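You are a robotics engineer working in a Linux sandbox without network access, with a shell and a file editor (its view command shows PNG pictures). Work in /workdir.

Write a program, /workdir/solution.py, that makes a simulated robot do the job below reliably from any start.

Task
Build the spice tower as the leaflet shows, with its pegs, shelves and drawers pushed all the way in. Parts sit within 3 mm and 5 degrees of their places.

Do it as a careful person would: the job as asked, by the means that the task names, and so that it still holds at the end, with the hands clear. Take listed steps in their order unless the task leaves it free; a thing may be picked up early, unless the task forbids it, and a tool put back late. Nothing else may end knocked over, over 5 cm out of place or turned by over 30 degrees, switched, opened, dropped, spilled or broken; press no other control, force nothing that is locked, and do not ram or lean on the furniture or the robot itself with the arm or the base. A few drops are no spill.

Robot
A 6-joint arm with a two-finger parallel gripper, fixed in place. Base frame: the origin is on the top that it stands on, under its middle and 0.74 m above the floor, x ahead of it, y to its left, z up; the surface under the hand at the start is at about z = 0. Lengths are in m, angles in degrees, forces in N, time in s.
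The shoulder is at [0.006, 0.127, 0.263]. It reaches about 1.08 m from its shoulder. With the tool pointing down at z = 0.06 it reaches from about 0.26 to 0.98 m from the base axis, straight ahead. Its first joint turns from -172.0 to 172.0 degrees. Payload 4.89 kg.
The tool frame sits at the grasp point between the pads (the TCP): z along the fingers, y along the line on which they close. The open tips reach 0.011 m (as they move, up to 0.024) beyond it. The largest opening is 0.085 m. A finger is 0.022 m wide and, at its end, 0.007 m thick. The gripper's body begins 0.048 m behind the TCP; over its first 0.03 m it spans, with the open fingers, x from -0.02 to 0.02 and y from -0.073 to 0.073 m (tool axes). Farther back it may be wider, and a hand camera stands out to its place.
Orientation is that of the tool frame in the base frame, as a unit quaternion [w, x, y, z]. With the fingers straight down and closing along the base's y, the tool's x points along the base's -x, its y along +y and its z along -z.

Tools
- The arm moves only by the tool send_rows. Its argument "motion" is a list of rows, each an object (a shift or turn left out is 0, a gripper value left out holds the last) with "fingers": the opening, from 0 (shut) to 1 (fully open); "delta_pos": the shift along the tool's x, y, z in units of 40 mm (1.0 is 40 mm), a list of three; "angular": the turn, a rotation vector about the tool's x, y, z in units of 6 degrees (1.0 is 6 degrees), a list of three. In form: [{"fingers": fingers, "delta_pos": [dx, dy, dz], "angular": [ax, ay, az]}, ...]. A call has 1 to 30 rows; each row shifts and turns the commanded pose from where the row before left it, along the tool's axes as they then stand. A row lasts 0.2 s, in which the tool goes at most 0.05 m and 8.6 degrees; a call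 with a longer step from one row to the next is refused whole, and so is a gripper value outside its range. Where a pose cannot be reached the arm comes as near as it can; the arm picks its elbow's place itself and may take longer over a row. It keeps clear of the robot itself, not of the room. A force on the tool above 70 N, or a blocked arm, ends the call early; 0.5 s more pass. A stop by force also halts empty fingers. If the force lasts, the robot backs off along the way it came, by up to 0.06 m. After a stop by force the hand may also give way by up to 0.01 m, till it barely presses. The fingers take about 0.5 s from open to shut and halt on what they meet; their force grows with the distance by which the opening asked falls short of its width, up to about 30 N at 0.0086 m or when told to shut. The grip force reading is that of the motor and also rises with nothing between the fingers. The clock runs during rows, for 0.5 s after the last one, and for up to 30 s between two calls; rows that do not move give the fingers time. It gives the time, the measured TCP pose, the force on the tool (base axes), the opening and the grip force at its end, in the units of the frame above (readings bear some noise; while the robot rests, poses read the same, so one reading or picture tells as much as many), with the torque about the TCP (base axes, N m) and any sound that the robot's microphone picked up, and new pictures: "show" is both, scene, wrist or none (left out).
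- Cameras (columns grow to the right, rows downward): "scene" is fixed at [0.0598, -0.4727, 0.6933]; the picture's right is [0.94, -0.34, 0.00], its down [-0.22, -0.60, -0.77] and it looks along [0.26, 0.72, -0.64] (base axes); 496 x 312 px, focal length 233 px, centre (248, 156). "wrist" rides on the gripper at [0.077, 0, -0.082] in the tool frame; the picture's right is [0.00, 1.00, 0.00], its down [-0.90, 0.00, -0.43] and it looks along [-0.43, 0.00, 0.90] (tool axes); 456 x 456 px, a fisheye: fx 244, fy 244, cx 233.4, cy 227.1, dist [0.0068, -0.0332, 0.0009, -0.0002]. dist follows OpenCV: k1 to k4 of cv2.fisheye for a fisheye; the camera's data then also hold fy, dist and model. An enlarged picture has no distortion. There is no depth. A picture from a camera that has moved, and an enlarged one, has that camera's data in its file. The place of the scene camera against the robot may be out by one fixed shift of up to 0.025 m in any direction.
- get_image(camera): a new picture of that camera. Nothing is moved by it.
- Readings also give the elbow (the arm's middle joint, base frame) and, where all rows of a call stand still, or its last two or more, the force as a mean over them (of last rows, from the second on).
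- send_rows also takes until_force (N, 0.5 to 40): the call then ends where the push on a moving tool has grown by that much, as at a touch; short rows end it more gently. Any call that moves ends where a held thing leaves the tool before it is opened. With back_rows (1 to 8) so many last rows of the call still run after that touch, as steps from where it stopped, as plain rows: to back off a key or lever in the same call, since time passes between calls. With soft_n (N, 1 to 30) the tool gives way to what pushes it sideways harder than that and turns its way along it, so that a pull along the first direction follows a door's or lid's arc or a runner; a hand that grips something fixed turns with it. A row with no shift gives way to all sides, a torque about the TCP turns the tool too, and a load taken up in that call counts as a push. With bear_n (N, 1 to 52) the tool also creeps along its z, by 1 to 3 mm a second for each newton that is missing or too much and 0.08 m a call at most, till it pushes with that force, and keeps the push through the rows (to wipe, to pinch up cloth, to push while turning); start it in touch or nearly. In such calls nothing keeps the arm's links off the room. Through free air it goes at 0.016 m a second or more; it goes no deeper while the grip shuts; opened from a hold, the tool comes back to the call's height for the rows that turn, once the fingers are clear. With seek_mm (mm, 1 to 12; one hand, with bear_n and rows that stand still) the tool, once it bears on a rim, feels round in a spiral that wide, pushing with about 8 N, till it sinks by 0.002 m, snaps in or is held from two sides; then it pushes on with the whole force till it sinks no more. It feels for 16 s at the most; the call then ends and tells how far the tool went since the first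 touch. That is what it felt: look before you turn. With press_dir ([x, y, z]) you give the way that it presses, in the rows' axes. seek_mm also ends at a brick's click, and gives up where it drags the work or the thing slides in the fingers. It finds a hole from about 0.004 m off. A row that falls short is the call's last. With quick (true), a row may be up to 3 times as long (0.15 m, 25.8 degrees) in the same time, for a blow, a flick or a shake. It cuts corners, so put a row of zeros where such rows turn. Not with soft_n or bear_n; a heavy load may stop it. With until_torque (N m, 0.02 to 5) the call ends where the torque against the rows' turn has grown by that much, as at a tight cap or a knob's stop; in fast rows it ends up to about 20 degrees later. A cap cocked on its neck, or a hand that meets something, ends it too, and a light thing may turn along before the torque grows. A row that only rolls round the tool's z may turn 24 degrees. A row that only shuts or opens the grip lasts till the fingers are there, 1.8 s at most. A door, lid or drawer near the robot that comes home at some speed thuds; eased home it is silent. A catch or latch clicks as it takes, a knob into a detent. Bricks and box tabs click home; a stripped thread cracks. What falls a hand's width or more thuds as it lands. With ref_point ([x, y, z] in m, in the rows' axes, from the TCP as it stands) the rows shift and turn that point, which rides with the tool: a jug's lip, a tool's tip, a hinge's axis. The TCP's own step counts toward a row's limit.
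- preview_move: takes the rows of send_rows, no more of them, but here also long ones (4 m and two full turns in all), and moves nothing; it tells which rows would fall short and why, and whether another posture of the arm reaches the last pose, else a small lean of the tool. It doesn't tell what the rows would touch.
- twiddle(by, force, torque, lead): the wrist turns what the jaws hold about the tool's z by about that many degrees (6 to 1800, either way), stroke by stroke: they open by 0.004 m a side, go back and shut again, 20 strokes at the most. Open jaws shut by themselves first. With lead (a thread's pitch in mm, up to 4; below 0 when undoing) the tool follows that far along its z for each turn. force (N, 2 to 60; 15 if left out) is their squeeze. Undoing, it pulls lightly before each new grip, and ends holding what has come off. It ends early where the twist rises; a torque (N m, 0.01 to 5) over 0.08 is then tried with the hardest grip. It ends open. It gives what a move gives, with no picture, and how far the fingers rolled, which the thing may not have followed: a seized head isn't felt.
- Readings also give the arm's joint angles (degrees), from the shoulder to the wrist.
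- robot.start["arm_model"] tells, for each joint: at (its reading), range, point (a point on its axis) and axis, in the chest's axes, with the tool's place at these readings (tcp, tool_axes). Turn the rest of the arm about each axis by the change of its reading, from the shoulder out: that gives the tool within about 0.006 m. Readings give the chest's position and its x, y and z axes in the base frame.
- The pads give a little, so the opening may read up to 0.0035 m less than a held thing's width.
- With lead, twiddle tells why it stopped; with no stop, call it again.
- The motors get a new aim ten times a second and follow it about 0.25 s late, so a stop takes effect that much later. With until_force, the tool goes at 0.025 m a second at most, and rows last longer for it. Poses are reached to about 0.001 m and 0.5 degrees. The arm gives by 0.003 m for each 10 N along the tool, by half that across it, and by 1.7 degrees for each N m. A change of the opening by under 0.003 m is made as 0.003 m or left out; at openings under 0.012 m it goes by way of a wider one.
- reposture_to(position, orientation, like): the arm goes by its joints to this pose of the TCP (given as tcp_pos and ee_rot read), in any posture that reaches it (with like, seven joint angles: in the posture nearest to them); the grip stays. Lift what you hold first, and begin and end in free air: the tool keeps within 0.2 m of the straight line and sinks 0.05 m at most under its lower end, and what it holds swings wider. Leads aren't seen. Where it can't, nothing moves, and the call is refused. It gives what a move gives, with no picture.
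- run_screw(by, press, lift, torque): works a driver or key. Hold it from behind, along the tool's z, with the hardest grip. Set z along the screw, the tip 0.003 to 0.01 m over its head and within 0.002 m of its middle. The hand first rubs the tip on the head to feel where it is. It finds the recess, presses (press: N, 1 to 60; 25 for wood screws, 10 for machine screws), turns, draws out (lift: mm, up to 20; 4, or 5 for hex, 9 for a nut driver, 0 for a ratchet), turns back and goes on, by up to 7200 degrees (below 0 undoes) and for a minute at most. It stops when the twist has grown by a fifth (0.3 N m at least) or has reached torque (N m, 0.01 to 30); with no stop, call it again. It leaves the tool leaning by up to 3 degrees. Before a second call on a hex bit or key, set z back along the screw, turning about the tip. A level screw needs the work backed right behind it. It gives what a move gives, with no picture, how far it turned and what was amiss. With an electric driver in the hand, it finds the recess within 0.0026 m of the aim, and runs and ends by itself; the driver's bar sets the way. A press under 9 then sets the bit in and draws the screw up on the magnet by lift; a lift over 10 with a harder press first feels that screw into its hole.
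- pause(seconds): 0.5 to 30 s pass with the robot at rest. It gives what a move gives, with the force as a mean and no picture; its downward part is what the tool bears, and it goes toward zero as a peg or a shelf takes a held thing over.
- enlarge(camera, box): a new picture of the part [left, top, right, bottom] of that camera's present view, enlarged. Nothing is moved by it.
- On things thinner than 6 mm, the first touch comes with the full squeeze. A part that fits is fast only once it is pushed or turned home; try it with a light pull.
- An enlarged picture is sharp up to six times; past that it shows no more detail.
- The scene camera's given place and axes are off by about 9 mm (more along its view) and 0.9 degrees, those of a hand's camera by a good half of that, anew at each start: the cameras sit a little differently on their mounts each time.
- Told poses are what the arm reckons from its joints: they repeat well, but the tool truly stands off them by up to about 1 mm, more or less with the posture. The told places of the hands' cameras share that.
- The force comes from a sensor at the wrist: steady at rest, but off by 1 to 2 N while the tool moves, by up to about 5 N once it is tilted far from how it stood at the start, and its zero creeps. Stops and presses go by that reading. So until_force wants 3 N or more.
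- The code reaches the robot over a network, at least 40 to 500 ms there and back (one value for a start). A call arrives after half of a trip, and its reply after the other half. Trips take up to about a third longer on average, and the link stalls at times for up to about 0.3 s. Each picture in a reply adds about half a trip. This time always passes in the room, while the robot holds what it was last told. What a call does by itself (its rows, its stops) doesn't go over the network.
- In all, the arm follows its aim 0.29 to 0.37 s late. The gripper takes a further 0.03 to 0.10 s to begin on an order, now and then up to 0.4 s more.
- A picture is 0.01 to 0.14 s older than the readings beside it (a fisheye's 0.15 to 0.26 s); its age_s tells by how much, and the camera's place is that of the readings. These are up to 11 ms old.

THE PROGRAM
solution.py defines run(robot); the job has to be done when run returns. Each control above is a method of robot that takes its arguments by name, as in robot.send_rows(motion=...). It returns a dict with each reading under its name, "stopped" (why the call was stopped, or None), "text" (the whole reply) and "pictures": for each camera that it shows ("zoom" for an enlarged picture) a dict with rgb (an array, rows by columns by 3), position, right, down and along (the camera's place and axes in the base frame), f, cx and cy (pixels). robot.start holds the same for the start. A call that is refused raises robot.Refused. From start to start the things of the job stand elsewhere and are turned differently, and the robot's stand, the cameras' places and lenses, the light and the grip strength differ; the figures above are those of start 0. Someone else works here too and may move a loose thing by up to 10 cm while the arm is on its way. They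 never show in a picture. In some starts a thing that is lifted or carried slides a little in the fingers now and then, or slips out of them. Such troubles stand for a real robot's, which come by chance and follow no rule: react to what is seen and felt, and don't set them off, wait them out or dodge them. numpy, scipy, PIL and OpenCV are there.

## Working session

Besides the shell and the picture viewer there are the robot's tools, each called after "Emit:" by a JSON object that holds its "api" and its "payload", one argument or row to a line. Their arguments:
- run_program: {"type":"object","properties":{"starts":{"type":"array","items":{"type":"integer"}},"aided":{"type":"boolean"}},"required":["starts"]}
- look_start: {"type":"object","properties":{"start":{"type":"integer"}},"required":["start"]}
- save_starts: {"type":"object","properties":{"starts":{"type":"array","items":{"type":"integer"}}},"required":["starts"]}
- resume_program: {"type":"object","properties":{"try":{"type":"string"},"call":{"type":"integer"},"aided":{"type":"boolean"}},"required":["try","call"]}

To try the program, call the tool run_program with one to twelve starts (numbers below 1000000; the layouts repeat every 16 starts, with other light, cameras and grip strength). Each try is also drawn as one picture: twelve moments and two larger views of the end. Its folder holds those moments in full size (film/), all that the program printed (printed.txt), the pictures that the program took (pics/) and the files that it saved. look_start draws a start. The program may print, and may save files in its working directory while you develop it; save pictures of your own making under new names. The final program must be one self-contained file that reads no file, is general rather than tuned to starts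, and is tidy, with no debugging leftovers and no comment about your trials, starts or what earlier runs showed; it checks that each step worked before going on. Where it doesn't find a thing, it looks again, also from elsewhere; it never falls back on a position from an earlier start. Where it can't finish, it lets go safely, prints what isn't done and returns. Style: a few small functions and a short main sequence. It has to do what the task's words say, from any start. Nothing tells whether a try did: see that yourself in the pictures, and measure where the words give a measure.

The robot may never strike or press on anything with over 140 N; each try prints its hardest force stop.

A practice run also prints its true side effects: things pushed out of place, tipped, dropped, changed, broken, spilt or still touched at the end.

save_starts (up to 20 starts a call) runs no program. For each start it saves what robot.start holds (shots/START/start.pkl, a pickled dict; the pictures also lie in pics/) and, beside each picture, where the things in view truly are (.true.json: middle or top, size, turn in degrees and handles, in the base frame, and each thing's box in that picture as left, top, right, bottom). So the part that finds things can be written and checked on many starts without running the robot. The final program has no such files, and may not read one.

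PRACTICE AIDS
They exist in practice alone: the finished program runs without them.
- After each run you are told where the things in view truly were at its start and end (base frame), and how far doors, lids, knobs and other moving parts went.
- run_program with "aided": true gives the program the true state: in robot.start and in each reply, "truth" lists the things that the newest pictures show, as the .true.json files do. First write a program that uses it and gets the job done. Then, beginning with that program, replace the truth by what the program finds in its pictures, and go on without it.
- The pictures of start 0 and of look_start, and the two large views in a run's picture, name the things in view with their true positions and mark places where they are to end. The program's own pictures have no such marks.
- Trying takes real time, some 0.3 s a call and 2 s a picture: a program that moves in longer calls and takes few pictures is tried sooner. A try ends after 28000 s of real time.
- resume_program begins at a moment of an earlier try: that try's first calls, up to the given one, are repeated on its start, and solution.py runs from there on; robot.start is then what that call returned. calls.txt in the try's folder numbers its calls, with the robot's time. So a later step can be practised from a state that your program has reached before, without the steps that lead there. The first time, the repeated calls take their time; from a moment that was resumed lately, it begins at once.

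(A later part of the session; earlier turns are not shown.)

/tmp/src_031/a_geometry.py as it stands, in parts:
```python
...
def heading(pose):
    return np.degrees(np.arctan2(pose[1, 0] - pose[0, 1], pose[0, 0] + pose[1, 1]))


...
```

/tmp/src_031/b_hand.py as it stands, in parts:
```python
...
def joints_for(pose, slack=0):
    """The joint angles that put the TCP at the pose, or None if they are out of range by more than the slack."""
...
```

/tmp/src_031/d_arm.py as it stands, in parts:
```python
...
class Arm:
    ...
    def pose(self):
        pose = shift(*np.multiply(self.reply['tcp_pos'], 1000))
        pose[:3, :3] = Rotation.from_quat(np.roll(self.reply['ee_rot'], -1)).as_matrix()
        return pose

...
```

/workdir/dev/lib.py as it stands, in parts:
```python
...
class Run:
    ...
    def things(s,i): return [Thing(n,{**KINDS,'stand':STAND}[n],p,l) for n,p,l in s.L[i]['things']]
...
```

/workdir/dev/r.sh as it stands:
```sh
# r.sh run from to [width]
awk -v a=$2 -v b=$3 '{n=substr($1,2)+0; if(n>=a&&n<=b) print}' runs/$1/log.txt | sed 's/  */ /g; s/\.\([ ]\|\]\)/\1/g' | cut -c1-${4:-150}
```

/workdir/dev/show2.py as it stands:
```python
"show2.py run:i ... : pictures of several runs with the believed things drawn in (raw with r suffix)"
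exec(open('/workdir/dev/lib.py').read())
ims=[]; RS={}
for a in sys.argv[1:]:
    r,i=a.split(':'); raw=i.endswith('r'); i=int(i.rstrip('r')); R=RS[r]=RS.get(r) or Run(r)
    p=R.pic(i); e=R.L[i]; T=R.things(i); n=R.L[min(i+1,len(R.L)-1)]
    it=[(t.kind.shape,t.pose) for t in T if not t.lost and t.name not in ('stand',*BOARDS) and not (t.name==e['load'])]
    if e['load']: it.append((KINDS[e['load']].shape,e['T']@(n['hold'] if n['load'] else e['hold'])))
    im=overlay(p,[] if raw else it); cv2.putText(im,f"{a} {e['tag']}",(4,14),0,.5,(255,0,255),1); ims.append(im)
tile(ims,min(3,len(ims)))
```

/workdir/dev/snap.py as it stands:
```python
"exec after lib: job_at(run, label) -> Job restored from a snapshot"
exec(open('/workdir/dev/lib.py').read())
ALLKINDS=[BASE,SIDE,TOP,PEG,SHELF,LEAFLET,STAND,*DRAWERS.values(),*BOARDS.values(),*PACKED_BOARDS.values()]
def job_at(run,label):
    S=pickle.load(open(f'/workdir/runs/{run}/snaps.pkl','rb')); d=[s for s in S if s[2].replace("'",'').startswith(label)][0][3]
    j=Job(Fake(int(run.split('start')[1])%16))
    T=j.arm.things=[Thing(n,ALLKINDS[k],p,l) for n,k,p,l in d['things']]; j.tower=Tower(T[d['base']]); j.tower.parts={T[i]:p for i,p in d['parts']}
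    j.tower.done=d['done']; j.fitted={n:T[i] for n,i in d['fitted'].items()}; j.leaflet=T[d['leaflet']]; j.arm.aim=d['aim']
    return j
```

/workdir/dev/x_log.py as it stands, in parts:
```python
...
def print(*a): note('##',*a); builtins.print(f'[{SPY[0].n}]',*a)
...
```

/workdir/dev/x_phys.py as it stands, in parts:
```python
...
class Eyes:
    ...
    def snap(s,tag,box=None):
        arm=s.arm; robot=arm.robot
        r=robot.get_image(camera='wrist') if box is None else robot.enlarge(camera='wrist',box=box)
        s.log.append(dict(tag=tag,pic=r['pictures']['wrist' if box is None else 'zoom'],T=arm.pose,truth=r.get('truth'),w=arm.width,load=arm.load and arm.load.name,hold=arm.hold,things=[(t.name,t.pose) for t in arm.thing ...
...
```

Emit:
{"api": "run_program", "payload": {
  "starts": [9,1025,59,1021,64,65,66,67,68,69,70,71],
  "aided": true
}}

```text
start 9: the program ran to its end; ended at 1872 s after 655 calls; force stops 0; side effects: ch peg0 on the floor; picture: runs/031_start9/film.png
truly, at the start (base frame, m): spice tower base middle [0.386, -0.461, 0.013], turned 81.0 degrees; grooved side middle [0.388, -0.69, 0.051], turned 180.0 degrees; locking peg middle [0.509, -0.535, 0.007], turned -54.0 degrees; sliding shelf middle [0.384, -0.26, 0.024], turned 92.0 degrees; grooved side middle [0.44, -0.69, 0.051], turned 180.0 degrees; locking peg middle [0.515, -0.626, 0.017], turned -128.0 degrees; sliding shelf middle [0.38, -0.15, 0.024], turned 92.0 degrees; tower top middle [0.54, -0.74, 0.027], turned 90.0 degrees; green spice drawer middle [0.518, -0.2, 0.032], turned 92.0 degrees; yellow spice drawer middle [0.499, -0.017, 0.024], turned -88.0 degrees; blue spice drawer middle [0.521, -0.288, 0.032], turned 92.0 degrees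; tower drawer board middle [0.455, -0.203, 0.01], turned 92.0 degrees
truly, at the end (base frame, m): spice tower base middle [0.488, -0.446, 0.013], turned 3.0 degrees; grooved side middle [0.521, -0.444, 0.118], turned 3.0 degrees; sliding shelf middle [0.384, -0.26, 0.024], turned 92.0 degrees; grooved side middle [0.456, -0.448, 0.118], turned -177.0 degrees; locking peg middle [0.453, -0.448, 0.209], turned -177.0 degrees; sliding shelf middle [0.38, -0.15, 0.024], turned 92.0 degrees; tower top middle [0.489, -0.446, 0.209], turned 3.0 degrees; green spice drawer middle [0.518, -0.2, 0.032], turned 92.0 degrees; yellow spice drawer middle [0.499, -0.017, 0.024], turned -88.0 degrees; blue spice drawer middle [0.521, -0.288, 0.032], turned 92.0 degrees; tower panel board middle [0.48, -0.69, 0.012], turned 90.0 degrees; spice tower leaflet middle [0.175, -0.486, 0.133], turned 84.0 degrees
[106] Setback: the base is not where it was.
[318] Setback: the peg slipped out of the fingers.
[397] Setback: the peg is nowhere to be seen.
[483] Setback: the peg is nowhere to be seen.
[565] Setback: the peg is nowhere to be seen.
[654] Setback: the peg is nowhere to be seen.
[654] Not done: peg, shelf, shelf, green drawer, yellow drawer, blue drawer

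start 1025: the program ran to its end; ended at 1411 s after 572 calls; force stops 0; side effects: none; picture: runs/031_start1025/film.png
truly, at the start (base frame, m): spice tower base middle [0.386, -0.52, 0.013], turned -76.0 degrees; grooved side middle [0.338, -0.748, 0.051], turned -177.0 degrees; locking peg middle [0.469, -0.704, 0.017], turned -40.0 degrees; sliding shelf middle [0.357, -0.312, 0.024], turned 92.0 degrees; grooved side middle [0.39, -0.744, 0.051], turned -177.0 degrees; locking peg middle [0.487, -0.637, 0.017], turned 93.0 degrees; sliding shelf middle [0.354, -0.202, 0.024], turned 92.0 degrees; tower top middle [0.53, -0.832, 0.027], turned -31.0 degrees; green spice drawer middle [0.491, -0.252, 0.032], turned 92.0 degrees; yellow spice drawer middle [0.494, -0.1, 0.028], turned 98.0 degrees; blue spice drawer middle [0.494, -0.34, 0.032], turned 92.0 degrees; spice tower leaflet middle [0.131, -0.569, 0.133], turned 100.0 degrees
truly, at the end (base frame, m): spice tower base middle [0.41, -0.499, 0.013], turned 0.0 degrees; grooved side middle [0.443, -0.498, 0.118], turned 0.0 degrees; locking peg middle [0.446, -0.498, 0.209], turned 0.0 degrees; sliding shelf middle [0.41, -0.503, 0.079], turned 0.0 degrees; grooved side middle [0.377, -0.499, 0.118], turned -180.0 degrees; locking peg middle [0.374, -0.498, 0.209], turned -180.0 degrees; sliding shelf middle [0.41, -0.503, 0.137], turned 0.0 degrees; tower top middle [0.41, -0.499, 0.209], turned -180.0 degrees; green spice drawer middle [0.41, -0.513, 0.05], turned 0.0 degrees; yellow spice drawer middle [0.41, -0.513, 0.107], turned 0.0 degrees; blue spice drawer middle [0.41, -0.513, 0.165], turned 0.0 degrees; spice tower leaflet middle [0.131, -0.569, 0.133], turned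 100.0 degrees
[571] The tower is built.

start 59: the program ran to its end; ended at 1820 s after 710 calls; force stops 0; side effects: none; picture: runs/031_start59/film.png
truly, at the start (base frame, m): spice tower base middle [0.375, -0.437, 0.013], turned -158.0 degrees; grooved side middle [0.104, -0.327, 0.051], turned 89.0 degrees; locking peg middle [0.214, -0.46, 0.017], turned -62.0 degrees; sliding shelf middle [0.587, -0.307, 0.024], turned -10.0 degrees; grooved side middle [0.103, -0.379, 0.051], turned 89.0 degrees; locking peg middle [0.144, -0.454, 0.017], turned -31.0 degrees; sliding shelf middle [0.696, -0.327, 0.024], turned -10.0 degrees; tower top middle [0.028, -0.49, 0.027], turned 32.0 degrees; green spice drawer middle [0.617, -0.451, 0.032], turned -10.0 degrees; yellow spice drawer middle [0.753, -0.482, 0.03], turned 96.0 degrees; blue spice drawer middle [0.53, -0.435, 0.032], turned -10.0 degrees; spice tower leaflet middle [0.383, -0.125, 0.133], turned 2.0 degrees; tower drawer board middle [0.628, -0.389, 0.01], turned -10.0 degrees; tower panel board middle [0.103, -0.419, 0.012], turned -1.0 degrees
truly, at the end (base frame, m): spice tower base middle [0.368, -0.464, 0.013], turned -87.0 degrees; grooved side middle [0.37, -0.496, 0.118], turned -87.0 degrees; locking peg middle [0.366, -0.428, 0.209], turned 93.0 degrees; sliding shelf middle [0.363, -0.464, 0.137], turned -87.0 degrees; grooved side middle [0.366, -0.431, 0.118], turned 93.0 degrees; locking peg middle [0.37, -0.499, 0.209], turned -87.0 degrees; sliding shelf middle [0.363, -0.463, 0.079], turned -87.0 degrees; tower top middle [0.368, -0.464, 0.209], turned 93.0 degrees; green spice drawer middle [0.353, -0.464, 0.05], turned -87.0 degrees; yellow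 spice drawer middle [0.353, -0.464, 0.107], turned -87.0 degrees; blue spice drawer middle [0.353, -0.464, 0.165], turned -87.0 degrees; spice tower leaflet middle [0.381, -0.124, 0.133], turned 2.0 degrees
[110] Setback: the base slipped out of the fingers.
[132] Setback: the base slipped out of the fingers.
[379] Setback: the shelf does not sit right in the fingers.
[405] Setback: the shelf does not sit right in the fingers.
[431] Setback: the shelf does not sit right in the fingers.
[684] The tower is built.

start 1021: the program ran to its end; ended at 1276 s after 574 calls; force stops 0; side effects: none; picture: runs/031_start1021/film.png
truly, at the start (base frame, m): spice tower base middle [0.452, -0.362, 0.013], turned -118.0 degrees; grooved side middle [0.21, -0.338, 0.051], turned 90.0 degrees; locking peg middle [0.263, -0.469, 0.017], turned -59.0 degrees; sliding shelf middle [0.652, -0.329, 0.024], turned -3.0 degrees; grooved side middle [0.21, -0.39, 0.051], turned 90.0 degrees; locking peg middle [0.333, -0.502, 0.017], turned 111.0 degrees; sliding shelf middle [0.762, -0.335, 0.024], turned -3.0 degrees; tower top middle [0.13, -0.533, 0.027], turned -148.0 degrees; green spice drawer middle [0.699, -0.468, 0.032], turned -3.0 degrees; yellow spice drawer middle [0.852, -0.343, 0.029], turned 180.0 degrees; blue spice drawer middle [0.611, -0.463, 0.032], turned -3.0 degrees; spice tower leaflet middle [0.499, -0.134, 0.133], turned 0.0 degrees; tower drawer board middle [0.703, -0.405, 0.01], turned -3.0 degrees; tower panel board middle [0.21, -0.43, 0.012], turned 0.0 degrees
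truly, at the end (base frame, m): spice tower base middle [0.458, -0.438, 0.013], turned -87.0 degrees; grooved side middle [0.461, -0.471, 0.118], turned -87.0 degrees; locking peg middle [0.457, -0.402, 0.209], turned 93.0 degrees; sliding shelf middle [0.454, -0.438, 0.137], turned -87.0 degrees; grooved side middle [0.457, -0.405, 0.118], turned 93.0 degrees; locking peg middle [0.461, -0.474, 0.209], turned -87.0 degrees; sliding shelf middle [0.454, -0.438, 0.079], turned -87.0 degrees; tower top middle [0.459, -0.438, 0.209], turned 93.0 degrees; green spice drawer middle [0.444, -0.439, 0.05], turned -87.0 degrees; yellow spice drawer middle [0.444, -0.439, 0.107], turned -87.0 degrees; blue spice drawer middle [0.444, -0.439, 0.165], turned -87.0 degrees; spice tower leaflet middle [0.5, -0.134, 0.133], turned 0.0 degrees
[549] The tower is built.

start 64: the program ran to its end; ended at 1430 s after 605 calls; force stops 0; side effects: none; picture: runs/031_start64/film.png
truly, at the start (base frame, m): spice tower base middle [0.617, 0.032, 0.013], turned -81.0 degrees; grooved side middle [0.437, -0.114, 0.051], turned 128.0 degrees; locking peg middle [0.616, -0.11, 0.007], turned -63.0 degrees; sliding shelf middle [0.754, 0.189, 0.024], turned 44.0 degrees; grooved side middle [0.469, -0.155, 0.051], turned 128.0 degrees; locking peg middle [0.546, -0.176, 0.017], turned -171.0 degrees; sliding shelf middle [0.834, 0.265, 0.024], turned 44.0 degrees; tower top middle [0.465, -0.281, 0.027], turned -28.0 degrees; green spice drawer middle [0.888, 0.128, 0.032], turned 44.0 degrees; yellow spice drawer middle [0.962, 0.284, 0.029], turned -72.0 degrees; blue spice drawer middle [0.824, 0.068, 0.032], turned 44.0 degrees; tower panel board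 middle [0.494, -0.187, 0.012], turned 38.0 degrees
truly, at the end (base frame, m): spice tower base middle [0.712, -0.048, 0.013], turned -45.0 degrees; grooved side middle [0.736, -0.071, 0.118], turned -45.0 degrees; locking peg middle [0.687, -0.023, 0.209], turned 135.0 degrees; sliding shelf middle [0.709, -0.052, 0.137], turned -44.0 degrees; grooved side middle [0.689, -0.025, 0.118], turned 135.0 degrees; locking peg middle [0.739, -0.074, 0.209], turned -45.0 degrees; sliding shelf middle [0.709, -0.052, 0.079], turned -45.0 degrees; tower top middle [0.713, -0.048, 0.209], turned 135.0 degrees; green spice drawer middle [0.702, -0.059, 0.05], turned -45.0 degrees; yellow spice drawer middle [0.703, -0.059, 0.107], turned -45.0 degrees; blue spice drawer middle [0.703, -0.059, 0.165], turned -45.0 degrees
[604] The tower is built.

start 65: the program ran to its end; ended at 1588 s after 638 calls; force stops 0; side effects: none; picture: runs/031_start65/film.png
truly, at the start (base frame, m): spice tower base middle [0.386, -0.52, 0.013], turned -76.0 degrees; grooved side middle [0.338, -0.748, 0.051], turned -177.0 degrees; locking peg middle [0.469, -0.704, 0.017], turned -40.0 degrees; sliding shelf middle [0.357, -0.312, 0.024], turned 92.0 degrees; grooved side middle [0.39, -0.744, 0.051], turned -177.0 degrees; locking peg middle [0.487, -0.637, 0.017], turned 93.0 degrees; sliding shelf middle [0.354, -0.202, 0.024], turned 92.0 degrees; tower top middle [0.53, -0.832, 0.027], turned -31.0 degrees; green spice drawer middle [0.491, -0.252, 0.032], turned 92.0 degrees; yellow spice drawer middle [0.494, -0.1, 0.028], turned 98.0 degrees; blue spice drawer middle [0.494, -0.34, 0.032], turned 92.0 degrees; tower drawer board middle [0.428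, -0.254, 0.01], turned 92.0 degrees; spice tower leaflet middle [0.131, -0.569, 0.133], turned 100.0 degrees; tower panel board middle [0.43, -0.742, 0.012], turned 93.0 degrees
truly, at the end (base frame, m): spice tower base middle [0.409, -0.499, 0.013], turned -1.0 degrees; grooved side middle [0.442, -0.5, 0.118], turned -1.0 degrees; locking peg middle [0.445, -0.5, 0.209], turned -1.0 degrees; sliding shelf middle [0.409, -0.504, 0.079], turned -1.0 degrees; grooved side middle [0.376, -0.499, 0.118], turned 179.0 degrees; locking peg middle [0.374, -0.498, 0.209], turned 179.0 degrees; sliding shelf middle [0.409, -0.504, 0.137], turned -1.0 degrees; tower top middle [0.409, -0.499, 0.209], turned -1.0 degrees; green spice drawer middle [0.409, -0.514, 0.05], turned -1.0 degrees; yellow spice drawer middle [0.409, -0.514, 0.107], turned -1.0 degrees; blue spice drawer middle [0.409, -0.514, 0.165], turned -1.0 degrees; spice tower leaflet middle [0.131, -0.569, 0.133], turned 100.0 degrees
[13] Setback: the leaflet is not to be seen.
[99] Setback: the base slipped out of the fingers.
[468] Setback: the yellow drawer slipped out of the fingers.
[637] The tower is built.

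start 66: the program ran to its end; ended at 1104 s after 364 calls; force stops 0; side effects: none; picture: runs/031_start66/film.png
truly, at the start (base frame, m): spice tower base middle [0.467, -0.46, 0.013], turned 164.0 degrees; grooved side middle [0.21, -0.388, 0.051], turned 90.0 degrees; locking peg middle [0.355, -0.42, 0.013], turned -166.0 degrees; sliding shelf middle [0.689, -0.395, 0.024], turned -13.0 degrees; grooved side middle [0.21, -0.44, 0.051], turned 90.0 degrees; locking peg middle [0.305, -0.522, 0.017], turned 67.0 degrees; sliding shelf middle [0.796, -0.42, 0.024], turned -13.0 degrees; tower top middle [0.112, -0.543, 0.027], turned 136.0 degrees; green spice drawer middle [0.712, -0.54, 0.032], turned -13.0 degrees; yellow spice drawer middle [0.856, -0.585, 0.029], turned 25.0 degrees; blue spice drawer middle [0.627, -0.521, 0.032], turned -13.0 degrees; tower panel board middle [0.21, -0.48, 0.012], turned 0.0 degrees; spice tower leaflet middle [0.507, -0.184, 0.133], turned -6.0 degrees
truly, at the end (base frame, m): spice tower base middle [0.449, -0.474, 0.013], turned -109.0 degrees; grooved side middle [0.214, -0.361, 0.051], turned 87.0 degrees; locking peg middle [0.426, -0.334, 0.009], turned -180.0 degrees; sliding shelf middle [0.689, -0.395, 0.024], turned -13.0 degrees; grooved side middle [0.46, -0.442, 0.118], turned 71.0 degrees; locking peg middle [0.304, -0.5, 0.017], turned 64.0 degrees; sliding shelf middle [0.796, -0.42, 0.024], turned -13.0 degrees; tower top middle [0.111, -0.513, 0.027], turned 133.0 degrees; green spice drawer middle [0.712, -0.54, 0.032], turned -13.0 degrees; yellow spice drawer middle [0.856, -0.585, 0.029], turned 25.0 degrees; blue spice drawer middle [0.627, -0.521, 0.032],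 turned -13.0 degrees; spice tower leaflet middle [0.507, -0.184, 0.133], turned -6.0 degrees; tower panel board middle [0.211, -0.454, 0.012], turned -3.0 degrees
[203] Setback: the fingers met something on their way to the side.
[214] Setback: the fingers met something on their way to the side.
[225] Setback: the fingers met something on their way to the side.
[236] Setback: the fingers met something on their way to the side.
[248] Setback: the fingers met something on their way to the side.
[259] Setback: the fingers met something on their way to the side.
[272] Setback: the fingers missed the side.
[285] Setback: the fingers missed the side.
[299] Setback: the fingers missed the side.
[312] Setback: the fingers missed the side.
[348] Setback: the fingers met something on their way to the side.
[363] Setback: the fingers met something on their way to the side.
[363] Not done: side, top, peg, peg, shelf, shelf, green drawer, yellow drawer, blue drawer

start 67: the program ran to its end; ended at 846 s after 325 calls; force stops 0; side effects: none; picture: runs/031_start67/film.png
truly, at the start (base frame, m): spice tower base middle [0.457, -0.447, 0.013], turned 106.0 degrees; grooved side middle [0.21, -0.388, 0.051], turned 90.0 degrees; locking peg middle [0.351, -0.454, 0.007], turned -86.0 degrees; sliding shelf middle [0.666, -0.395, 0.024], turned -6.0 degrees; grooved side middle [0.21, -0.44, 0.051], turned 90.0 degrees; locking peg middle [0.321, -0.553, 0.017], turned -46.0 degrees; sliding shelf middle [0.775, -0.405, 0.024], turned -6.0 degrees; tower top middle [0.136, -0.585, 0.027], turned 29.0 degrees; green spice drawer middle [0.707, -0.535, 0.032], turned -6.0 degrees; yellow spice drawer middle [0.856, -0.589, 0.028], turned -29.0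 degrees; blue spice drawer middle [0.62, -0.527, 0.032], turned -6.0 degrees; spice tower leaflet middle [0.465, -0.184, 0.133], turned 4.0 degrees
truly, at the end (base frame, m): spice tower base middle [0.551, -0.46, 0.013], turned 128.0 degrees; grooved side middle [0.151, -0.433, 0.006], turned 178.0 degrees; locking peg middle [0.463, -0.571, 0.058], turned -135.0 degrees; sliding shelf middle [0.718, -0.387, 0.024], turned -8.0 degrees; grooved side middle [0.571, -0.486, 0.118], turned -53.0 degrees; locking peg middle [0.435, -0.569, 0.066], turned -47.0 degrees; sliding shelf middle [0.827, -0.402, 0.024], turned -8.0 degrees; tower top middle [0.258, -0.645, 0.019], turned -48.0 degrees; green spice drawer middle [0.753, -0.529, 0.032], turned -8.0 degrees; yellow spice drawer middle [0.488, -0.645, 0.024], turned -71.0 degrees; blue spice drawer middle [0.666, -0.517, 0.032], turned -8.0 degrees; tower drawer board middle [0.763, -0.467, 0.01], turned -8.0 degrees
[204] Setback: the tower is nowhere to be seen.
[240] Setback: the tower is nowhere to be seen.
[284] Setback: the tower is nowhere to be seen.
[324] Setback: the tower is nowhere to be seen.
[324] Not done: side, top, peg, peg, shelf, shelf, green drawer, yellow drawer, blue drawer

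start 68: the program ran to its end; ended at 1302 s after 605 calls; force stops 0; side effects: none; picture: runs/031_start68/film.png
truly, at the start (base frame, m): spice tower base middle [0.461, -0.468, 0.013], turned 130.0 degrees; grooved side middle [0.21, -0.388, 0.051], turned 90.0 degrees; locking peg middle [0.234, -0.515, 0.017], turned 21.0 degrees; sliding shelf middle [0.658, -0.374, 0.024], turned 3.0 degrees; grooved side middle [0.21, -0.44, 0.051], turned 90.0 degrees; locking peg middle [0.328, -0.554, 0.017], turned -63.0 degrees; sliding shelf middle [0.768, -0.368, 0.024], turned 3.0 degrees; tower top middle [0.146, -0.582, 0.027], turned -87.0 degrees; green spice drawer middle [0.721, -0.507, 0.032], turned 3.0 degrees; yellow spice drawer middle [0.885, -0.484, 0.028], turned 77.0 degrees; blue spice drawer middle [0.633, -0.512, 0.032], turned 3.0 degrees; spice tower leaflet middle [0.464, -0.171, 0.133], turned 8.0 degrees
truly, at the end (base frame, m): spice tower base middle [0.465, -0.482, 0.013], turned -86.0 degrees; grooved side middle [0.468, -0.515, 0.118], turned -86.0 degrees; locking peg middle [0.468, -0.518, 0.209], turned -86.0 degrees; sliding shelf middle [0.461, -0.482, 0.079], turned -86.0 degrees; grooved side middle [0.463, -0.449, 0.118], turned 94.0 degrees; locking peg middle [0.462, -0.446, 0.209], turned 94.0 degrees; sliding shelf middle [0.461, -0.482, 0.137], turned -86.0 degrees; tower top middle [0.466, -0.482, 0.209], turned 94.0 degrees; green spice drawer middle [0.451, -0.483, 0.05], turned -86.0 degrees; yellow spice drawer middle [0.451, -0.483, 0.107], turned -86.0 degrees; blue spice drawer middle [0.451, -0.483, 0.165], turned -86.0 degrees; spice tower leaflet middle [0.464, -0.171, 0.133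], turned 8.0 degrees
[256] Setback: the peg is not where it was.
[269] Setback: the fingers missed the peg.
[604] The tower is built.

start 69: the program ran to its end; ended at 1435 s after 626 calls; force stops 0; side effects: none; picture: runs/031_start69/film.png
truly, at the start (base frame, m): spice tower base middle [0.415, -0.339, 0.013], turned -5.0 degrees; grooved side middle [0.144, -0.324, 0.051], turned 96.0 degrees; locking peg middle [0.213, -0.413, 0.017], turned -101.0 degrees; sliding shelf middle [0.597, -0.336, 0.024], turned -1.0 degrees; grooved side middle [0.149, -0.376, 0.051], turned 96.0 degrees; locking peg middle [0.207, -0.508, 0.017], turned -83.0 degrees; sliding shelf middle [0.707, -0.338, 0.024], turned -1.0 degrees; tower top middle [0.111, -0.481, 0.027], turned 6.0 degrees; green spice drawer middle [0.648, -0.473, 0.032], turned -1.0 degrees; yellow spice drawer middle [0.777, -0.505, 0.031], turned -25.0 degrees; blue spice drawer middle [0.56, -0.471, 0.032], turned -1.0 degrees; tower drawer board middle [0.65, -0.41, 0.01], turned -1.0 degrees; tower panel board middle [0.154, -0.415, 0.012], turned 6.0 degrees; spice tower leaflet middle [0.404, -0.126, 0.133], turned 2.0 degrees
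truly, at the end (base frame, m): spice tower base middle [0.404, -0.432, 0.013], turned -89.0 degrees; grooved side middle [0.405, -0.465, 0.118], turned -89.0 degrees; locking peg middle [0.404, -0.397, 0.209], turned 91.0 degrees; grooved side middle [0.404, -0.4, 0.118], turned 91.0 degrees; locking peg middle [0.404, -0.469, 0.209], turned -89.0 degrees; sliding shelf middle [0.399, -0.432, 0.137], turned -89.0 degrees; tower top middle [0.404, -0.432, 0.209], turned -89.0 degrees; green spice drawer middle [0.389, -0.433, 0.05], turned -89.0 degrees; yellow spice drawer middle [0.389, -0.433, 0.107], turned -89.0 degrees; blue spice drawer middle [0.389, -0.433, 0.165], turned -89.0 degrees; spice tower leaflet middle [0.403, -0.126, 0.133], turned 2.0 degrees
[110] Setback: the fingers met something on their way to the base.
[120] Setback: the base is not where it was.
[601] The tower is built.

start 70: the program ran to its end; ended at 1284 s after 580 calls; force stops 0; side effects: none; picture: runs/031_start70/film.png
truly, at the start (base frame, m): spice tower base middle [0.431, -0.446, 0.013], turned -132.0 degrees; grooved side middle [0.204, -0.378, 0.051], turned 88.0 degrees; locking peg middle [0.287, -0.477, 0.017], turned -14.0 degrees; sliding shelf middle [0.655, -0.407, 0.024], turned 0.0 degrees; grooved side middle [0.203, -0.43, 0.051], turned 88.0 degrees; locking peg middle [0.326, -0.562, 0.017], turned 158.0 degrees; sliding shelf middle [0.765, -0.407, 0.024], turned 0.0 degrees; tower top middle [0.16, -0.565, 0.027], turned -36.0 degrees; green spice drawer middle [0.71, -0.543, 0.032], turned 0.0 degrees; yellow spice drawer middle [0.879, -0.488, 0.024], turned 179.0 degrees; blue spice drawer middle [0.622, -0.543, 0.032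], turned 0.0 degrees; tower panel board middle [0.202, -0.47, 0.012], turned -2.0 degrees; lid middle [-0.26, -0.45, 0.27], turned 180.0 degrees
truly, at the end (base frame, m): spice tower base middle [0.455, -0.495, 0.013], turned -91.0 degrees; grooved side middle [0.455, -0.528, 0.118], turned -91.0 degrees; locking peg middle [0.455, -0.532, 0.209], turned -91.0 degrees; sliding shelf middle [0.451, -0.495, 0.079], turned -91.0 degrees; grooved side middle [0.456, -0.462, 0.118], turned 89.0 degrees; locking peg middle [0.456, -0.46, 0.209], turned 89.0 degrees; sliding shelf middle [0.451, -0.495, 0.137], turned -91.0 degrees; tower top middle [0.455, -0.495, 0.209], turned -91.0 degrees; green spice drawer middle [0.441, -0.495, 0.05], turned -91.0 degrees; yellow spice drawer middle [0.441, -0.495, 0.107], turned -91.0 degrees; blue spice drawer middle [0.441, -0.495, 0.165], turned -91.0 degrees; spice tower leaflet middle [0.444, -0.176, 0.133], turned 7.0 degrees
[579] The tower is built.

start 71: the program ran to its end; ended at 1746 s after 804 calls; force stops 0; side effects: none; picture: runs/031_start71/film.png
truly, at the start (base frame, m): spice tower base middle [0.449, -0.404, 0.013], turned 167.0 degrees; grooved side middle [0.204, -0.374, 0.051], turned 86.0 degrees; locking peg middle [0.248, -0.488, 0.017], turned 16.0 degrees; sliding shelf middle [0.678, -0.382, 0.024], turned -8.0 degrees; grooved side middle [0.201, -0.426, 0.051], turned 86.0 degrees; locking peg middle [0.23, -0.568, 0.017], turned 77.0 degrees; sliding shelf middle [0.786, -0.398, 0.024], turned -8.0 degrees; tower top middle [0.136, -0.548, 0.027], turned 172.0 degrees; green spice drawer middle [0.712, -0.525, 0.032], turned -8.0 degrees; yellow spice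 drawer middle [0.801, -0.589, 0.032], turned 157.0 degrees; blue spice drawer middle [0.625, -0.512, 0.032], turned -8.0 degrees; spice tower leaflet middle [0.464, -0.184, 0.133], turned -8.0 degrees; tower panel board middle [0.199, -0.466, 0.012], turned -4.0 degrees
truly, at the end (base frame, m): spice tower base middle [0.462, -0.485, 0.013], turned -89.0 degrees; grooved side middle [0.462, -0.517, 0.118], turned -89.0 degrees; locking peg middle [0.462, -0.449, 0.209], turned 91.0 degrees; sliding shelf middle [0.457, -0.485, 0.137], turned -89.0 degrees; grooved side middle [0.462, -0.452, 0.118], turned 91.0 degrees; locking peg middle [0.462, -0.521, 0.209], turned -89.0 degrees; sliding shelf middle [0.457, -0.485, 0.079], turned -90.0 degrees; tower top middle [0.462, -0.485, 0.209], turned 90.0 degrees; green spice drawer middle [0.447, -0.485, 0.05], turned -89.0 degrees; yellow spice drawer middle [0.447, -0.485, 0.107], turned -89.0 degrees; blue spice drawer middle [0.447, -0.485, 0.165], turned -89.0 degrees; spice tower leaflet middle [0.46, -0.184, 0.133], turned -8.0 degrees
[137] Setback: the peg is not where it was.
[149] Setback: the peg is not where it was.
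[163] Setback: the fingers missed the peg.
[176] Setback: the fingers missed the peg.
[558] Setback: the tower is nowhere to be seen.
[779] The tower is built.
```

```bash
cd /workdir; python3 dev/sum.py 031 2>&1 | grep -A1 '^==' | grep -v '^--' | cut -c1-170; grep -h "## text" runs/031_*/log.txt | cut -c1-150 | head -20; dev/r.sh 031_start67 0 205 130 | cut -d' ' -f1,2,4- | grep -v "^\[[0-9]* p[0-9]* tower\|done w" | head -70
```

```text
== 031_start9 [655 p271 t1872] END cpu 628.74 regrips 4 pushes 1 dba0.47 dle0.58 dpa0.39 ddr0.39 conf3 hold32 towe32 insp40
   si1.1 si0.6 to1.0 pe0.2 PEG[-70.1  -0.2   0. ] SHELF[-94.1 196.2 -55. ] SHELF[ -94.1  196.2 -113. ] GREEN DRAWER[ 42.8 259.1 -17. ] YELLOW DRAWER[ 33.4 442.8 -82. ] BL
== 031_start59 [710 p221 t1820] END cpu 222.33 regrips 9 pushes 9 dba0.49 dle0.53 dpa0.38 ddr0.45 conf27 hold15 towe27 insp29
   si0.6 si1.1 to0.0 pe1.1 pe0.2 sh1.3 sh0.3 gr1.3 ye1.3 bl1.3
== 031_start64 [605 p187 t1430] END cpu 215.00 regrips 5 pushes 8 dba0.4 dle0.54 dpa0.39 ddr0.38 conf15 hold19 towe26 insp26
   si0.7 si0.9 to1.0 pe0.4 PEG[2.5 0.7 0. ] sh0.7 sh0.7 gr1.2 ye1.9 bl1.9
== 031_start65 [638 p198 t1587] END cpu 229.10 regrips 3 pushes 9 dba0.47 dle0.58 dpa0.41 ddr0.39 conf25 hold25 towe19 insp29
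   si0.8 si0.7 to0.0 pe0.4 pe1.1 sh0.1 sh0.1 gr1.0 ye1.0 bl1.0
== 031_start66 [364 p128 t1104] END cpu 333.56 regrips 2 pushes 0 dba0.51 dle0.43 dpa0.37 ddr0.35 conf17 hold15 towe33 insp44
   si1.0 SIDE[-66.8  -0.    0.5] TOP[ 146.9 -306.9 -182. ] PEG[ -89.9  -67.3 -200. ] PEG[  36.8 -128.6 -192. ] SHELF[-152.8  206.2  -55. ] SHELF[-152.8  206.2 -113. ] GRE
== 031_start67 [325 p140 t846] END cpu 263.87 regrips 3 pushes 0 dba0.44 dle0.57 dpa0.38 ddr0.37 conf29 hold13 towe5 insp45
   si0.6 SIDE[-65.8   0.2   0.5] TOP[  34.6  344.8 -190. ] PEG[   1.7  137.7 -151. ] PEG[ -68.3  137.7 -151. ] SHELF[ -45.3 -171.5  -55. ] SHELF[ -45.3 -171.5 -113. ] GRE
== 031_start68 [605 p186 t1302] END cpu 240.91 regrips 3 pushes 8 dba0.54 dle0.61 dpa0.43 ddr0.42 conf1 hold30 towe29 insp28
   si0.6 si0.9 to1.0 pe1.2 pe1.2 sh1.0 sh1.0 gr1.4 ye1.4 bl1.4
== 031_start69 [626 p195 t1434] END cpu 192.33 regrips 4 pushes 9 dba0.47 dle0.6 dpa0.41 ddr0.42 conf2 hold22 towe30 insp28
   si1.3 si0.7 to0.0 pe0.6 pe2.1 sh0.9 sh0.1 gr1.2 ye1.2 bl1.2
== 031_start70 [580 p175 t1284] END cpu 188.33 regrips 4 pushes 8 dba0.43 dle0.59 dpa0.41 ddr0.43 conf27 hold16 towe22 insp27
   si0.7 si0.8 to0.0 pe0.4 pe2.1 sh1.0 sh1.0 gr1.4 ye1.4 bl1.4
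== 031_start71 [804 p257 t1746] END cpu 346.87 regrips 8 pushes 9 dba0.41 dle0.58 dpa0.36 ddr0.37 conf0 hold30 towe22 insp23
   si0.8 si1.3 to0.0 pe1.2 pe1.2 sh0.1 sh0.1 gr1.0 ye1.0 bl1.0
== 031_start1021 [574 p179 t1276] END cpu 169.80 regrips 4 pushes 8 dba0.5 dle0.46 dpa0.4 ddr0.38 conf32 hold24 towe30 insp28
   si0.9 si1.4 to1.0 pe1.3 pe1.6 sh1.0 sh1.0 gr1.4 ye1.4 bl1.4
== 031_start1025 [572 p171 t1411] END cpu 179.39 regrips 2 pushes 10 dba0.46 dle0.55 dpa0.43 ddr0.42 conf31 hold27 towe19 insp27
   si0.5 si1.1 to0.0 pe1.4 pe1.4 sh1.0 sh1.0 gr1.4 ye1.4 bl1.4
[7 p2 pads [37.0, 37.0, 37.0] [103.8 108 112.4] [-2 -1.3 6 -0.1 0 -0 ]
[7 p2 discover base [0.44] err[-3.3 0.5 -0.3] tilt 0.6/0
[13 p5 discover leaflet [0.57] (no truth)
[13 p5 discover panel board [0.38] (no truth)
[13 p5 discover drawer board [0.37] (no truth)
[21 p9 calib 4 0.95 [-1.8 -1.3 5.8 -0.2 -0.2 0.2] err[ 0 0.3 -1 ] tilt 0.0/0
[30 p13 spot top True [0.5] [ 135 -584 27] err[-0.1 1 -0.3] tilt 0.2/0
[34 p15 spot side True [0.46] [ 201 -439 51] err[ 0.2 0.6 -0.1] tilt 89.8/90
[39 p17 spot side True [0.48] [ 201 -387 51] err[-0.2 0.8 -0.1] tilt 89.8/90
[43 p19 spot peg True [0.45] [ 320 -552 16] err[-0.4 0.9 -0.7] tilt 0.1/0
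[47 p21 spot peg True [0.51] [ 351 -454 6] err[-0.2 0.9 -0.6] tilt 89.9/90
[55 p25 spot shelf True [0.52] [ 666 -395 24] err[-0.7 0.4 -0.5] tilt 0.4/0
[59 p27 spot shelf True [0.52] [ 776 -406 24] err[-0.1 -0.1 -0.4] tilt 0.5/0
[63 p29 spot blue drawer True [0.41] [ 619 -527 32] err[-0.5 1.6 -0.9] tilt 0.0/0
[67 p31 spot green drawer True [0.36] [ 706 -535 32] err[ 0.1 0.7 -0.8] tilt 0.1/0
[71 p33 spot yellow drawer True [0.39] [ 856 -589 27] err[-0.1 1.1 -0.3] tilt 8.8/9
[75 p35 spot base True [0.4] [ 457 -447 12] err[-0.3 -0.2 -0.3] tilt 0.5/0
[81 p37 front 106.32 [106.0]
[82 p38 confirm base [38.62] [ 0 0.2 -0.6 -0.1 0 -0.2] err[-0.3 -0.2 -0.7] tilt 0.1/0
[82 p38 take peg 41
[85 p39 confirm peg [37.68] [-0.6 0 -0.5 0 0.2 -0 ] err[-0.6 0.4 -0.6] tilt 89.9/90
[87 p39 ease -0.10 off [ 0.4 0.2 0.1 0.1 0.1 -0 ] F [-0.2 0.2 0.1]
[88 p40 confirm peg [29.67] [ 0.1 0 0.1 0 -0.1 0 ] err[-0.5 0.4 -0.6] tilt 90.0/90
[91 p41 hold [19.66, 21.66, 19.66, 17.66, 18.66] [-0.5 0 -0.4 0 -0 -0 ] err[-0.4 1 0.1] tilt 89.8/90
[91 p41 lay_down
[93 p42 hold [18.65, 16.65, 18.65, 18.65, 17.66] [-0.5 0 -0.4 0 -0 -0 ] err[-0 0.7 -1 ] tilt 14.9/15
[97 p42 ease 0.15 off [-0.1 0.4 0 0.1 -0 0 ] F [ 0.4 -0.4 0.4] [ 0.4 -0.1 0.7] [0.5 0.1 0.5]
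[103 p44 spot peg True [0.54] [ 234 -529 11] err[-0.7 0.2 -0.7] tilt 0.0/0
[103 p44 take yellow drawer 21
[107 p45 confirm yellow drawer [44.53] [ 0.9 -0.2 -0 -0.2 -0.2 -0 ] err[ 0.5 0.6 -0.5] tilt 8.6/9
[109 p45 ease 0.27 off [ 0.2 0.4 -0.2 0 0.1 0.1] F [-0.1 -0.3 0.4]
[110 p46 confirm yellow drawer [40.35] [ 0.1 -0.1 -0.2 -0.1 -0 -0.1] err[ 0.5 0.5 -0.7] tilt 8.6/9
[113 p47 hold [45.29, 45.3, 45.3, 45.29, 45.3] [-0.3 0.2 0.1 -0.3 -0.2 -0 ] err[ 1.3 0.7 -0.9] tilt 8.6/9
[113 p47 lay_down
[115 p48 hold [40.3, 31.29, 30.36, 38.3, 33.3] [-1.7 0.1 0.5 -1.6 2.4 -1.2] err[0.1 0.3 2 ] tilt 2.9/3
[118 p48 ease 3.84 off [ 0 -0 0 -0 0 0] F [ 0.1 -0.1 -0.2] [ 3.8 -1.1 -4 ]
[124 p50 spot yellow drawer True [0.48] [ 400 -592 26] err[ 0.6 1.5 -0.8] tilt 0.2/0
[124 p50 STEP 0 side cpu 112.92
[124 p50 take side 0
[128 p51 confirm side [48.26] [-0.4 -0.2 -0.3 -0.1 0.1 0.1] err[-0.2 0.8 -0.1] tilt 89.9/90
[130 p51 ease -0.37 off [-0 -0.3 0.2 -0 -0.1 0 ] F [0.1 0.7 0 ]
[131 p52 confirm side [45.24] [ 0.1 -0.1 -0.4 -0.2 -0 0.1] err[-0.6 0.7 -0.3] tilt 90.1/90
[134 p53 hold [48.22, 49.22, 49.22, 49.22, 49.22] [-0 0.1 0.2 -0.1 0.2 -0.1] err[-0.7 0.7 -0.4] tilt 90.3/90
[134 p53 insert
[137 p55 hold [50.22, 50.22, 50.22, 50.22, 50.22] [-0.1 0.1 0.2 -0.1 0.3 -0 ] err[-0.4 0.3 -1 ] tilt 0.2/0
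[139 p56 hold [48.22, 48.22, 48.22, 48.22, 48.22] [-0.1 0.1 0.2 -0.2 0.1 -0.1] err[-1 -0.3 -0.9] tilt 0.2/0
[146 p57 ease 0.05 off [ 0.1 0 -0.1 0.1 0.1 -0.1] F [-0 0.8 -0.1] [0.2 0.3 0.2] [0.4 0.1 0 ] [-0.5 0.9 0.5] [-1 0.4 -0.4]
[152 p59 inspect side [45.51, 45.51] [ 0.1 -0.7 0.7 -0.2 0.2 0.2] err[0.2 1.4 0 ] tilt 0.3/0
[152 p59 STEP 1 side cpu 117.07
[152 p59 take side 0
[155 p60 confirm side [48.27] [-0.3 -0.2 0.1 -0.2 0.1 0.1] err[-0.1 0.8 -0.2] tilt 90.0/90
[157 p60 ease 0.18 off [-0.1 -0 -0.1 0.1 -0.1 -0 ] F [ 0.5 -0.2 0.4]
[158 p61 confirm side [50.22] [ 0.1 0 -0.4 -0.1 -0 0.1] err[-0.5 0.8 -0.4] tilt 90.1/90
[161 p62 hold [-2.78, 46.22, 13.2, 11.21, 46.21] [-11.5 0 11.2 -0.2 0.2 0.1] err[-0.7 1.1 0.4] tilt 89.9/90
[161 p62 insert
[168 p65 spot tower False [0.15] [ 458 -446 71] 
[176 p69 spot tower False [0.02] [ 472 -544 116] 
[180 p71 spot tower False [0.15] [ 482 -411 113] 
[184 p73 spot tower False [0.2] [ 394 -354 113] 
[192 p77 spot tower False [0.16] [ 387 -352 113] 
[204 p83 spot tower False [0.16] [ 579 -433 117] 
[204 p83 ## find_tower [ 0 -0 0 0 0 0]
[204 p83 ## Setback: the tower is nowhere to be seen.
[204 p83 lay_down
```

View /workdir/runs/031_start67/film.png

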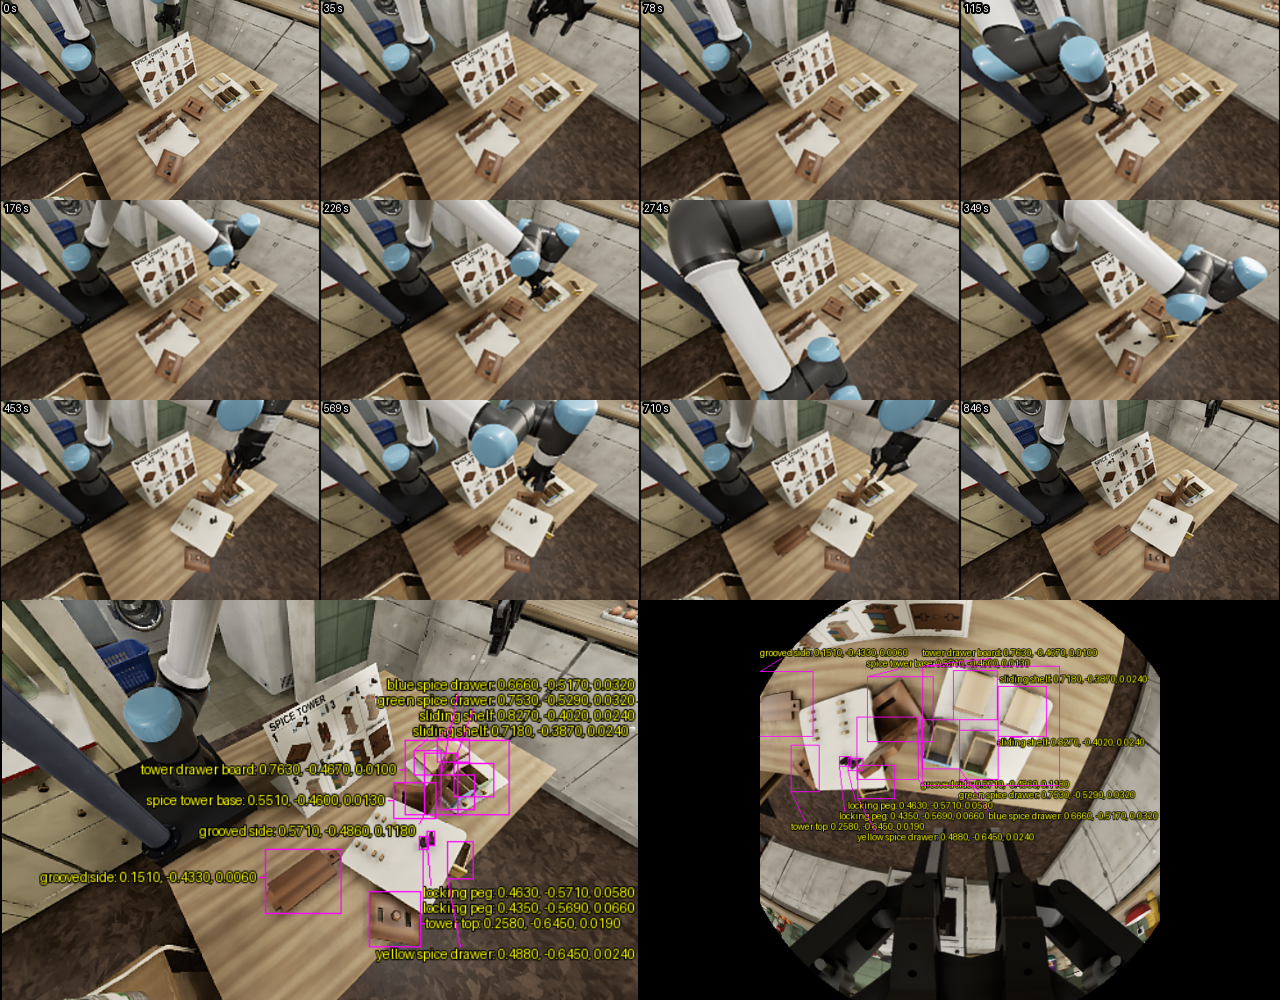

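```bash
cd /workdir; dev/r.sh 031_start66 118 216 130 | cut -d' ' -f1,2,4- | grep -v "^\[[0-9]* p[0-9]* tower\|done w\|STEP" | head -42; echo; dev/r.sh 031_start66 262 286 130 | cut -d' ' -f1,2,4- | grep -v "done w\|STEP" | head -12
```

```text
[120 p57 front 163.75 [164.0]
[121 p58 confirm base [44.62] [ 0.5 -1 -0.4 0 -0.1 -0.2] err[ 0.1 0.9 -0.4] tilt 0.1/0
[121 p58 take base 0
[124 p59 confirm base [30.55] [-0.6 0.5 -0.3 -0 0.1 -0 ] err[ 0.5 0.3 -0.8] tilt 0.0/0
[126 p59 ease 0.29 off [-0.1 0.2 -0.2 -0.1 -0.1 0.1] F [-0.8 0.5 -1.2]
[127 p60 confirm base [36.41] [ 0.1 0.4 0.2 -0.1 -0 -0.1] err[ 0.2 -0.1 -0.6] tilt 0.1/0
[130 p61 hold [41.38, 42.38, 42.38, 42.38, 42.38] [ 0 0.1 0.5 -0 0.1 -0.1] err[ 0.6 -0.3 0 ] tilt 0.1/0
[130 p61 lay_down
[132 p62 hold [46.38, 46.38, 46.38, 46.38, 46.38] [ 0.1 0.2 0.7 0.1 -0.2 -0.3] err[ 0 0.1 -0.8] tilt 0.4/0
[136 p62 ease 0.64 off [ 0 -0 -0.4 -0.1 -0 -0 ] F [ 0.7 -1.2 0.9] [ 0.4 -1.4 1 ] [ 0.7 -0.8 -0.7]
[142 p64 spot base True [0.53] [ 469 -459 13] err[ 0.8 1 -0.8] tilt 0.1/0
[147 p66 front -89.75 [-90.0]
[148 p67 confirm base [40.62] [ 0.5 -0.2 -0.3 0.3 -0.1 -0.4] err[ 0.6 0.6 -0.4] tilt 0.3/0
[148 p67 take peg 0
[151 p68 confirm peg [17.46] [-0.2 0.2 -0.1 0 0 0 ] err[ 0 -0.1 -1.6] tilt 9.8/14
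[153 p68 ease 0.66 off [ 0.1 0.4 -0.4 -0 -0 -0.1] F [-0.5 0.1 0.8]
[154 p69 confirm peg [19.32] [ 0.7 0.1 0.3 0 0 -0.1] err[ 0.7 0.2 -1.4] tilt 9.9/14
[157 p70 hold [20.23, 17.23, 18.23, 18.23, 17.23] [-0.3 0 -0.2 -0 -0 0 ] err[ 0.2 -0 -0.1] tilt 9.8/14
[157 p70 lay_down
[159 p71 hold [15.23, 14.23, 15.23, 15.23, 14.23] [-0.3 0 -0.3 -0 -0 0 ] err[ 0.7 -0.1 -0.5] tilt 0.3/4
[163 p71 ease 1.84 off [ 0 -0 0 -0 -0 -0] F [ 0.4 -0 -0.4] [ 0 0.1 -1 ] [ 0.8 0.9 -6.2]
[169 p73 spot peg True [0.62] [ 427 -334 10] err[ 0.3 0.4 -0.7] tilt 0.1/0
[169 p73 take side 0
[172 p74 confirm side [50.28] [ 0 0.3 -0.3 0.2 -0 -0.1] err[-0.1 -0 -0.2] tilt 90.0/90
[174 p74 ease -0.02 off [-0.4 0.1 0 -0 -0.1 0.1] F [ 0.1 -0.4 1.2]
[175 p75 confirm side [48.23] [-0.4 0 0.1 -0 0.1 0 ] err[ 0.1 0.3 -0.3] tilt 90.0/90
[178 p76 hold [44.35, 44.32, 43.27, 42.35, 44.27] [ 0.1 0.3 0.2 -0 0.4 -0 ] err[-0.3 0.7 -0.6] tilt 90.3/90
[178 p76 insert
[181 p78 hold [51.25, 51.22, 51.24, 50.25, 50.27] [ 0.2 0.2 0.4 -0 0.4 -0 ] err[ 0.7 0.3 -1 ] tilt 0.2/0
[183 p79 hold [53.23, 51.25, 50.27, 51.26, 50.26] [ 0.2 0.2 0.5 -0 0.3 0 ] err[ 1.1 0.7 -0.8] tilt 0.2/0
[190 p80 ease 0.13 off [ 0.1 -0.2 -0.2 -0.2 -0 -0 ] F [-0.2 0.4 0.4] [ 0.1 -0.1 -0.8] [ 0.1 -0.2 -0.6] [ 0.4 -0.8 0.2] [-0.7
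[196 p82 inspect side [44.5, 44.5] [-0.5 0 -0.6 -0.1 0.1 0.1] err[-0.4 0.7 -1.5] tilt 0.1/0
[196 p82 take side 2
[199 p83 confirm side [29.27] [-0.7 -0 -0.1 -0 -0 -0.1] err[-0 0.6 -0.5] tilt 90.0/90
[201 p83 stop stopped in row 6: the force on the tool changed by as much a None
[201 p83 ease 19.21 off [ 0 0 0 0 -0 0] F [ 0.3 0.1 -0.5]
[203 p83 ## Setback: the fingers met something on their way to the side.
[207 p85 spot side True [0.49] [ 210 -387 51] err[ 0.1 0.3 -0.1] tilt 89.7/90
[207 p85 take side 2
[210 p86 confirm side [32.24] [ 0.2 -0.1 0 -0.1 -0.1 -0.1] err[ 0.1 0.2 -0.1] tilt 89.8/90
[212 p86 stop stopped in row 7: the force on the tool changed by as much a None
[212 p86 ease 18.33 off [-0 0 0 0 -0 0] F [1.2 0.1 0.4]

[263 p100 spot side True [0.52] [ 209 -388 51] err[ 0.1 0.4 -0.4] tilt 90.1/90
[263 p100 take side 24
[266 p101 confirm side [35.32] [-1.1 0.4 -0.1 0.1 0.2 0.3] err[-0 1.2 -0.6] tilt 90.0/90
[268 p101 ease 0.59 off [-0.1 0.3 -0.4 0.1 0.1 -0.1] F [ 0.1 0.7 -0.1]
[269 p102 confirm side [28.18] [ 0.7 -0.2 -0.4 -0.1 -0.1 0.1] err[-0.4 0.8 -0.6] tilt 90.1/90
[272 p102 ## Setback: the fingers missed the side.
[276 p104 spot side True [0.52] [ 209 -387 50] err[-0.3 0.4 -0.4] tilt 90.1/90
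[276 p104 take side 24
[279 p105 confirm side [41.27] [-0.3 -0 0 -0 -0 -0.1] err[-0.2 0.7 -0.4] tilt 90.1/90
[281 p105 ease -0.14 off [ 0 -0.2 0.1 -0 -0.1 -0.2] F [-0.1 -1.1 -0.4]
[282 p106 confirm side [30.33] [-0.5 0 -0.4 -0.1 0.1 0.6] err[-0.7 1.1 -0.6] tilt 90.3/90
[285 p106 ## Setback: the fingers missed the side.
```

```bash
cd /workdir; cat > /tmp/a.py <<'EOF'
exec(open('/workdir/dev/snap.py').read())
np.set_printoptions(precision=1,suppress=True,linewidth=200)
R=Run('031_start66')
for i in (74,83,102):
    e=R.L[i]; print(i,e['T'][:3,3],joints_for(e['T'],30),[(t.name,t.pose[:3,3].round(),round(heading(t.pose))) for t in R.things(i) if t.name in('panel board','peg')])
    print('   ',[(t['name'][:12],t['centre'],t['yaw']) for t in e['truth'] if 'panel' in t['name'] or 'peg' in t['name']])
EOF
python3 /tmp/a.py; python3 dev/show2.py 031_start66:83 031_start66:84 031_start66:102
```

```text
74 [ 310.5 -440.6  121.2] [-58.8  33.1 102.8 108.8 127.6 -49.9] [('panel board', array([ 211., -480.,    0.]), 0), ('peg', array([ 305., -522.,    8.]), -114), ('peg', array([ 426., -334.,   -0.]), 0)]
    [('locking peg', [0.426, -0.334, 0.009], -180.0), ('locking peg', [0.305, -0.522, 0.017], 67.0), ('tower panel ', [0.21, -0.48, 0.012], 0.0)]
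83 [ 301.  -388.7  128.7] [-59.9  23.7 114.5 118.8 119.8 -54.8] [('panel board', array([ 211., -480.,    0.]), 0), ('peg', array([ 305., -522.,    8.]), -114), ('peg', array([ 426., -334.,   -0.]), 0)]
    [('locking peg', [0.426, -0.334, 0.009], -180.0), ('locking peg', [0.305, -0.522, 0.017], 67.0), ('tower panel ', [0.21, -0.48, 0.012], 0.0)]
102 [ 307.7 -386.9   65.5] [-67.   25.1 124.3 143.  103.6 -66.1] [('panel board', array([ 211., -480.,    0.]), 0), ('peg', array([ 305., -522.,    8.]), -114), ('peg', array([ 426., -334.,   -0.]), 0)]
    [('locking peg', [0.426, -0.334, 0.009], -180.0), ('locking peg', [0.305, -0.522, 0.017], 67.0), ('tower panel ', [0.21, -0.48, 0.012], 0.0)]
```

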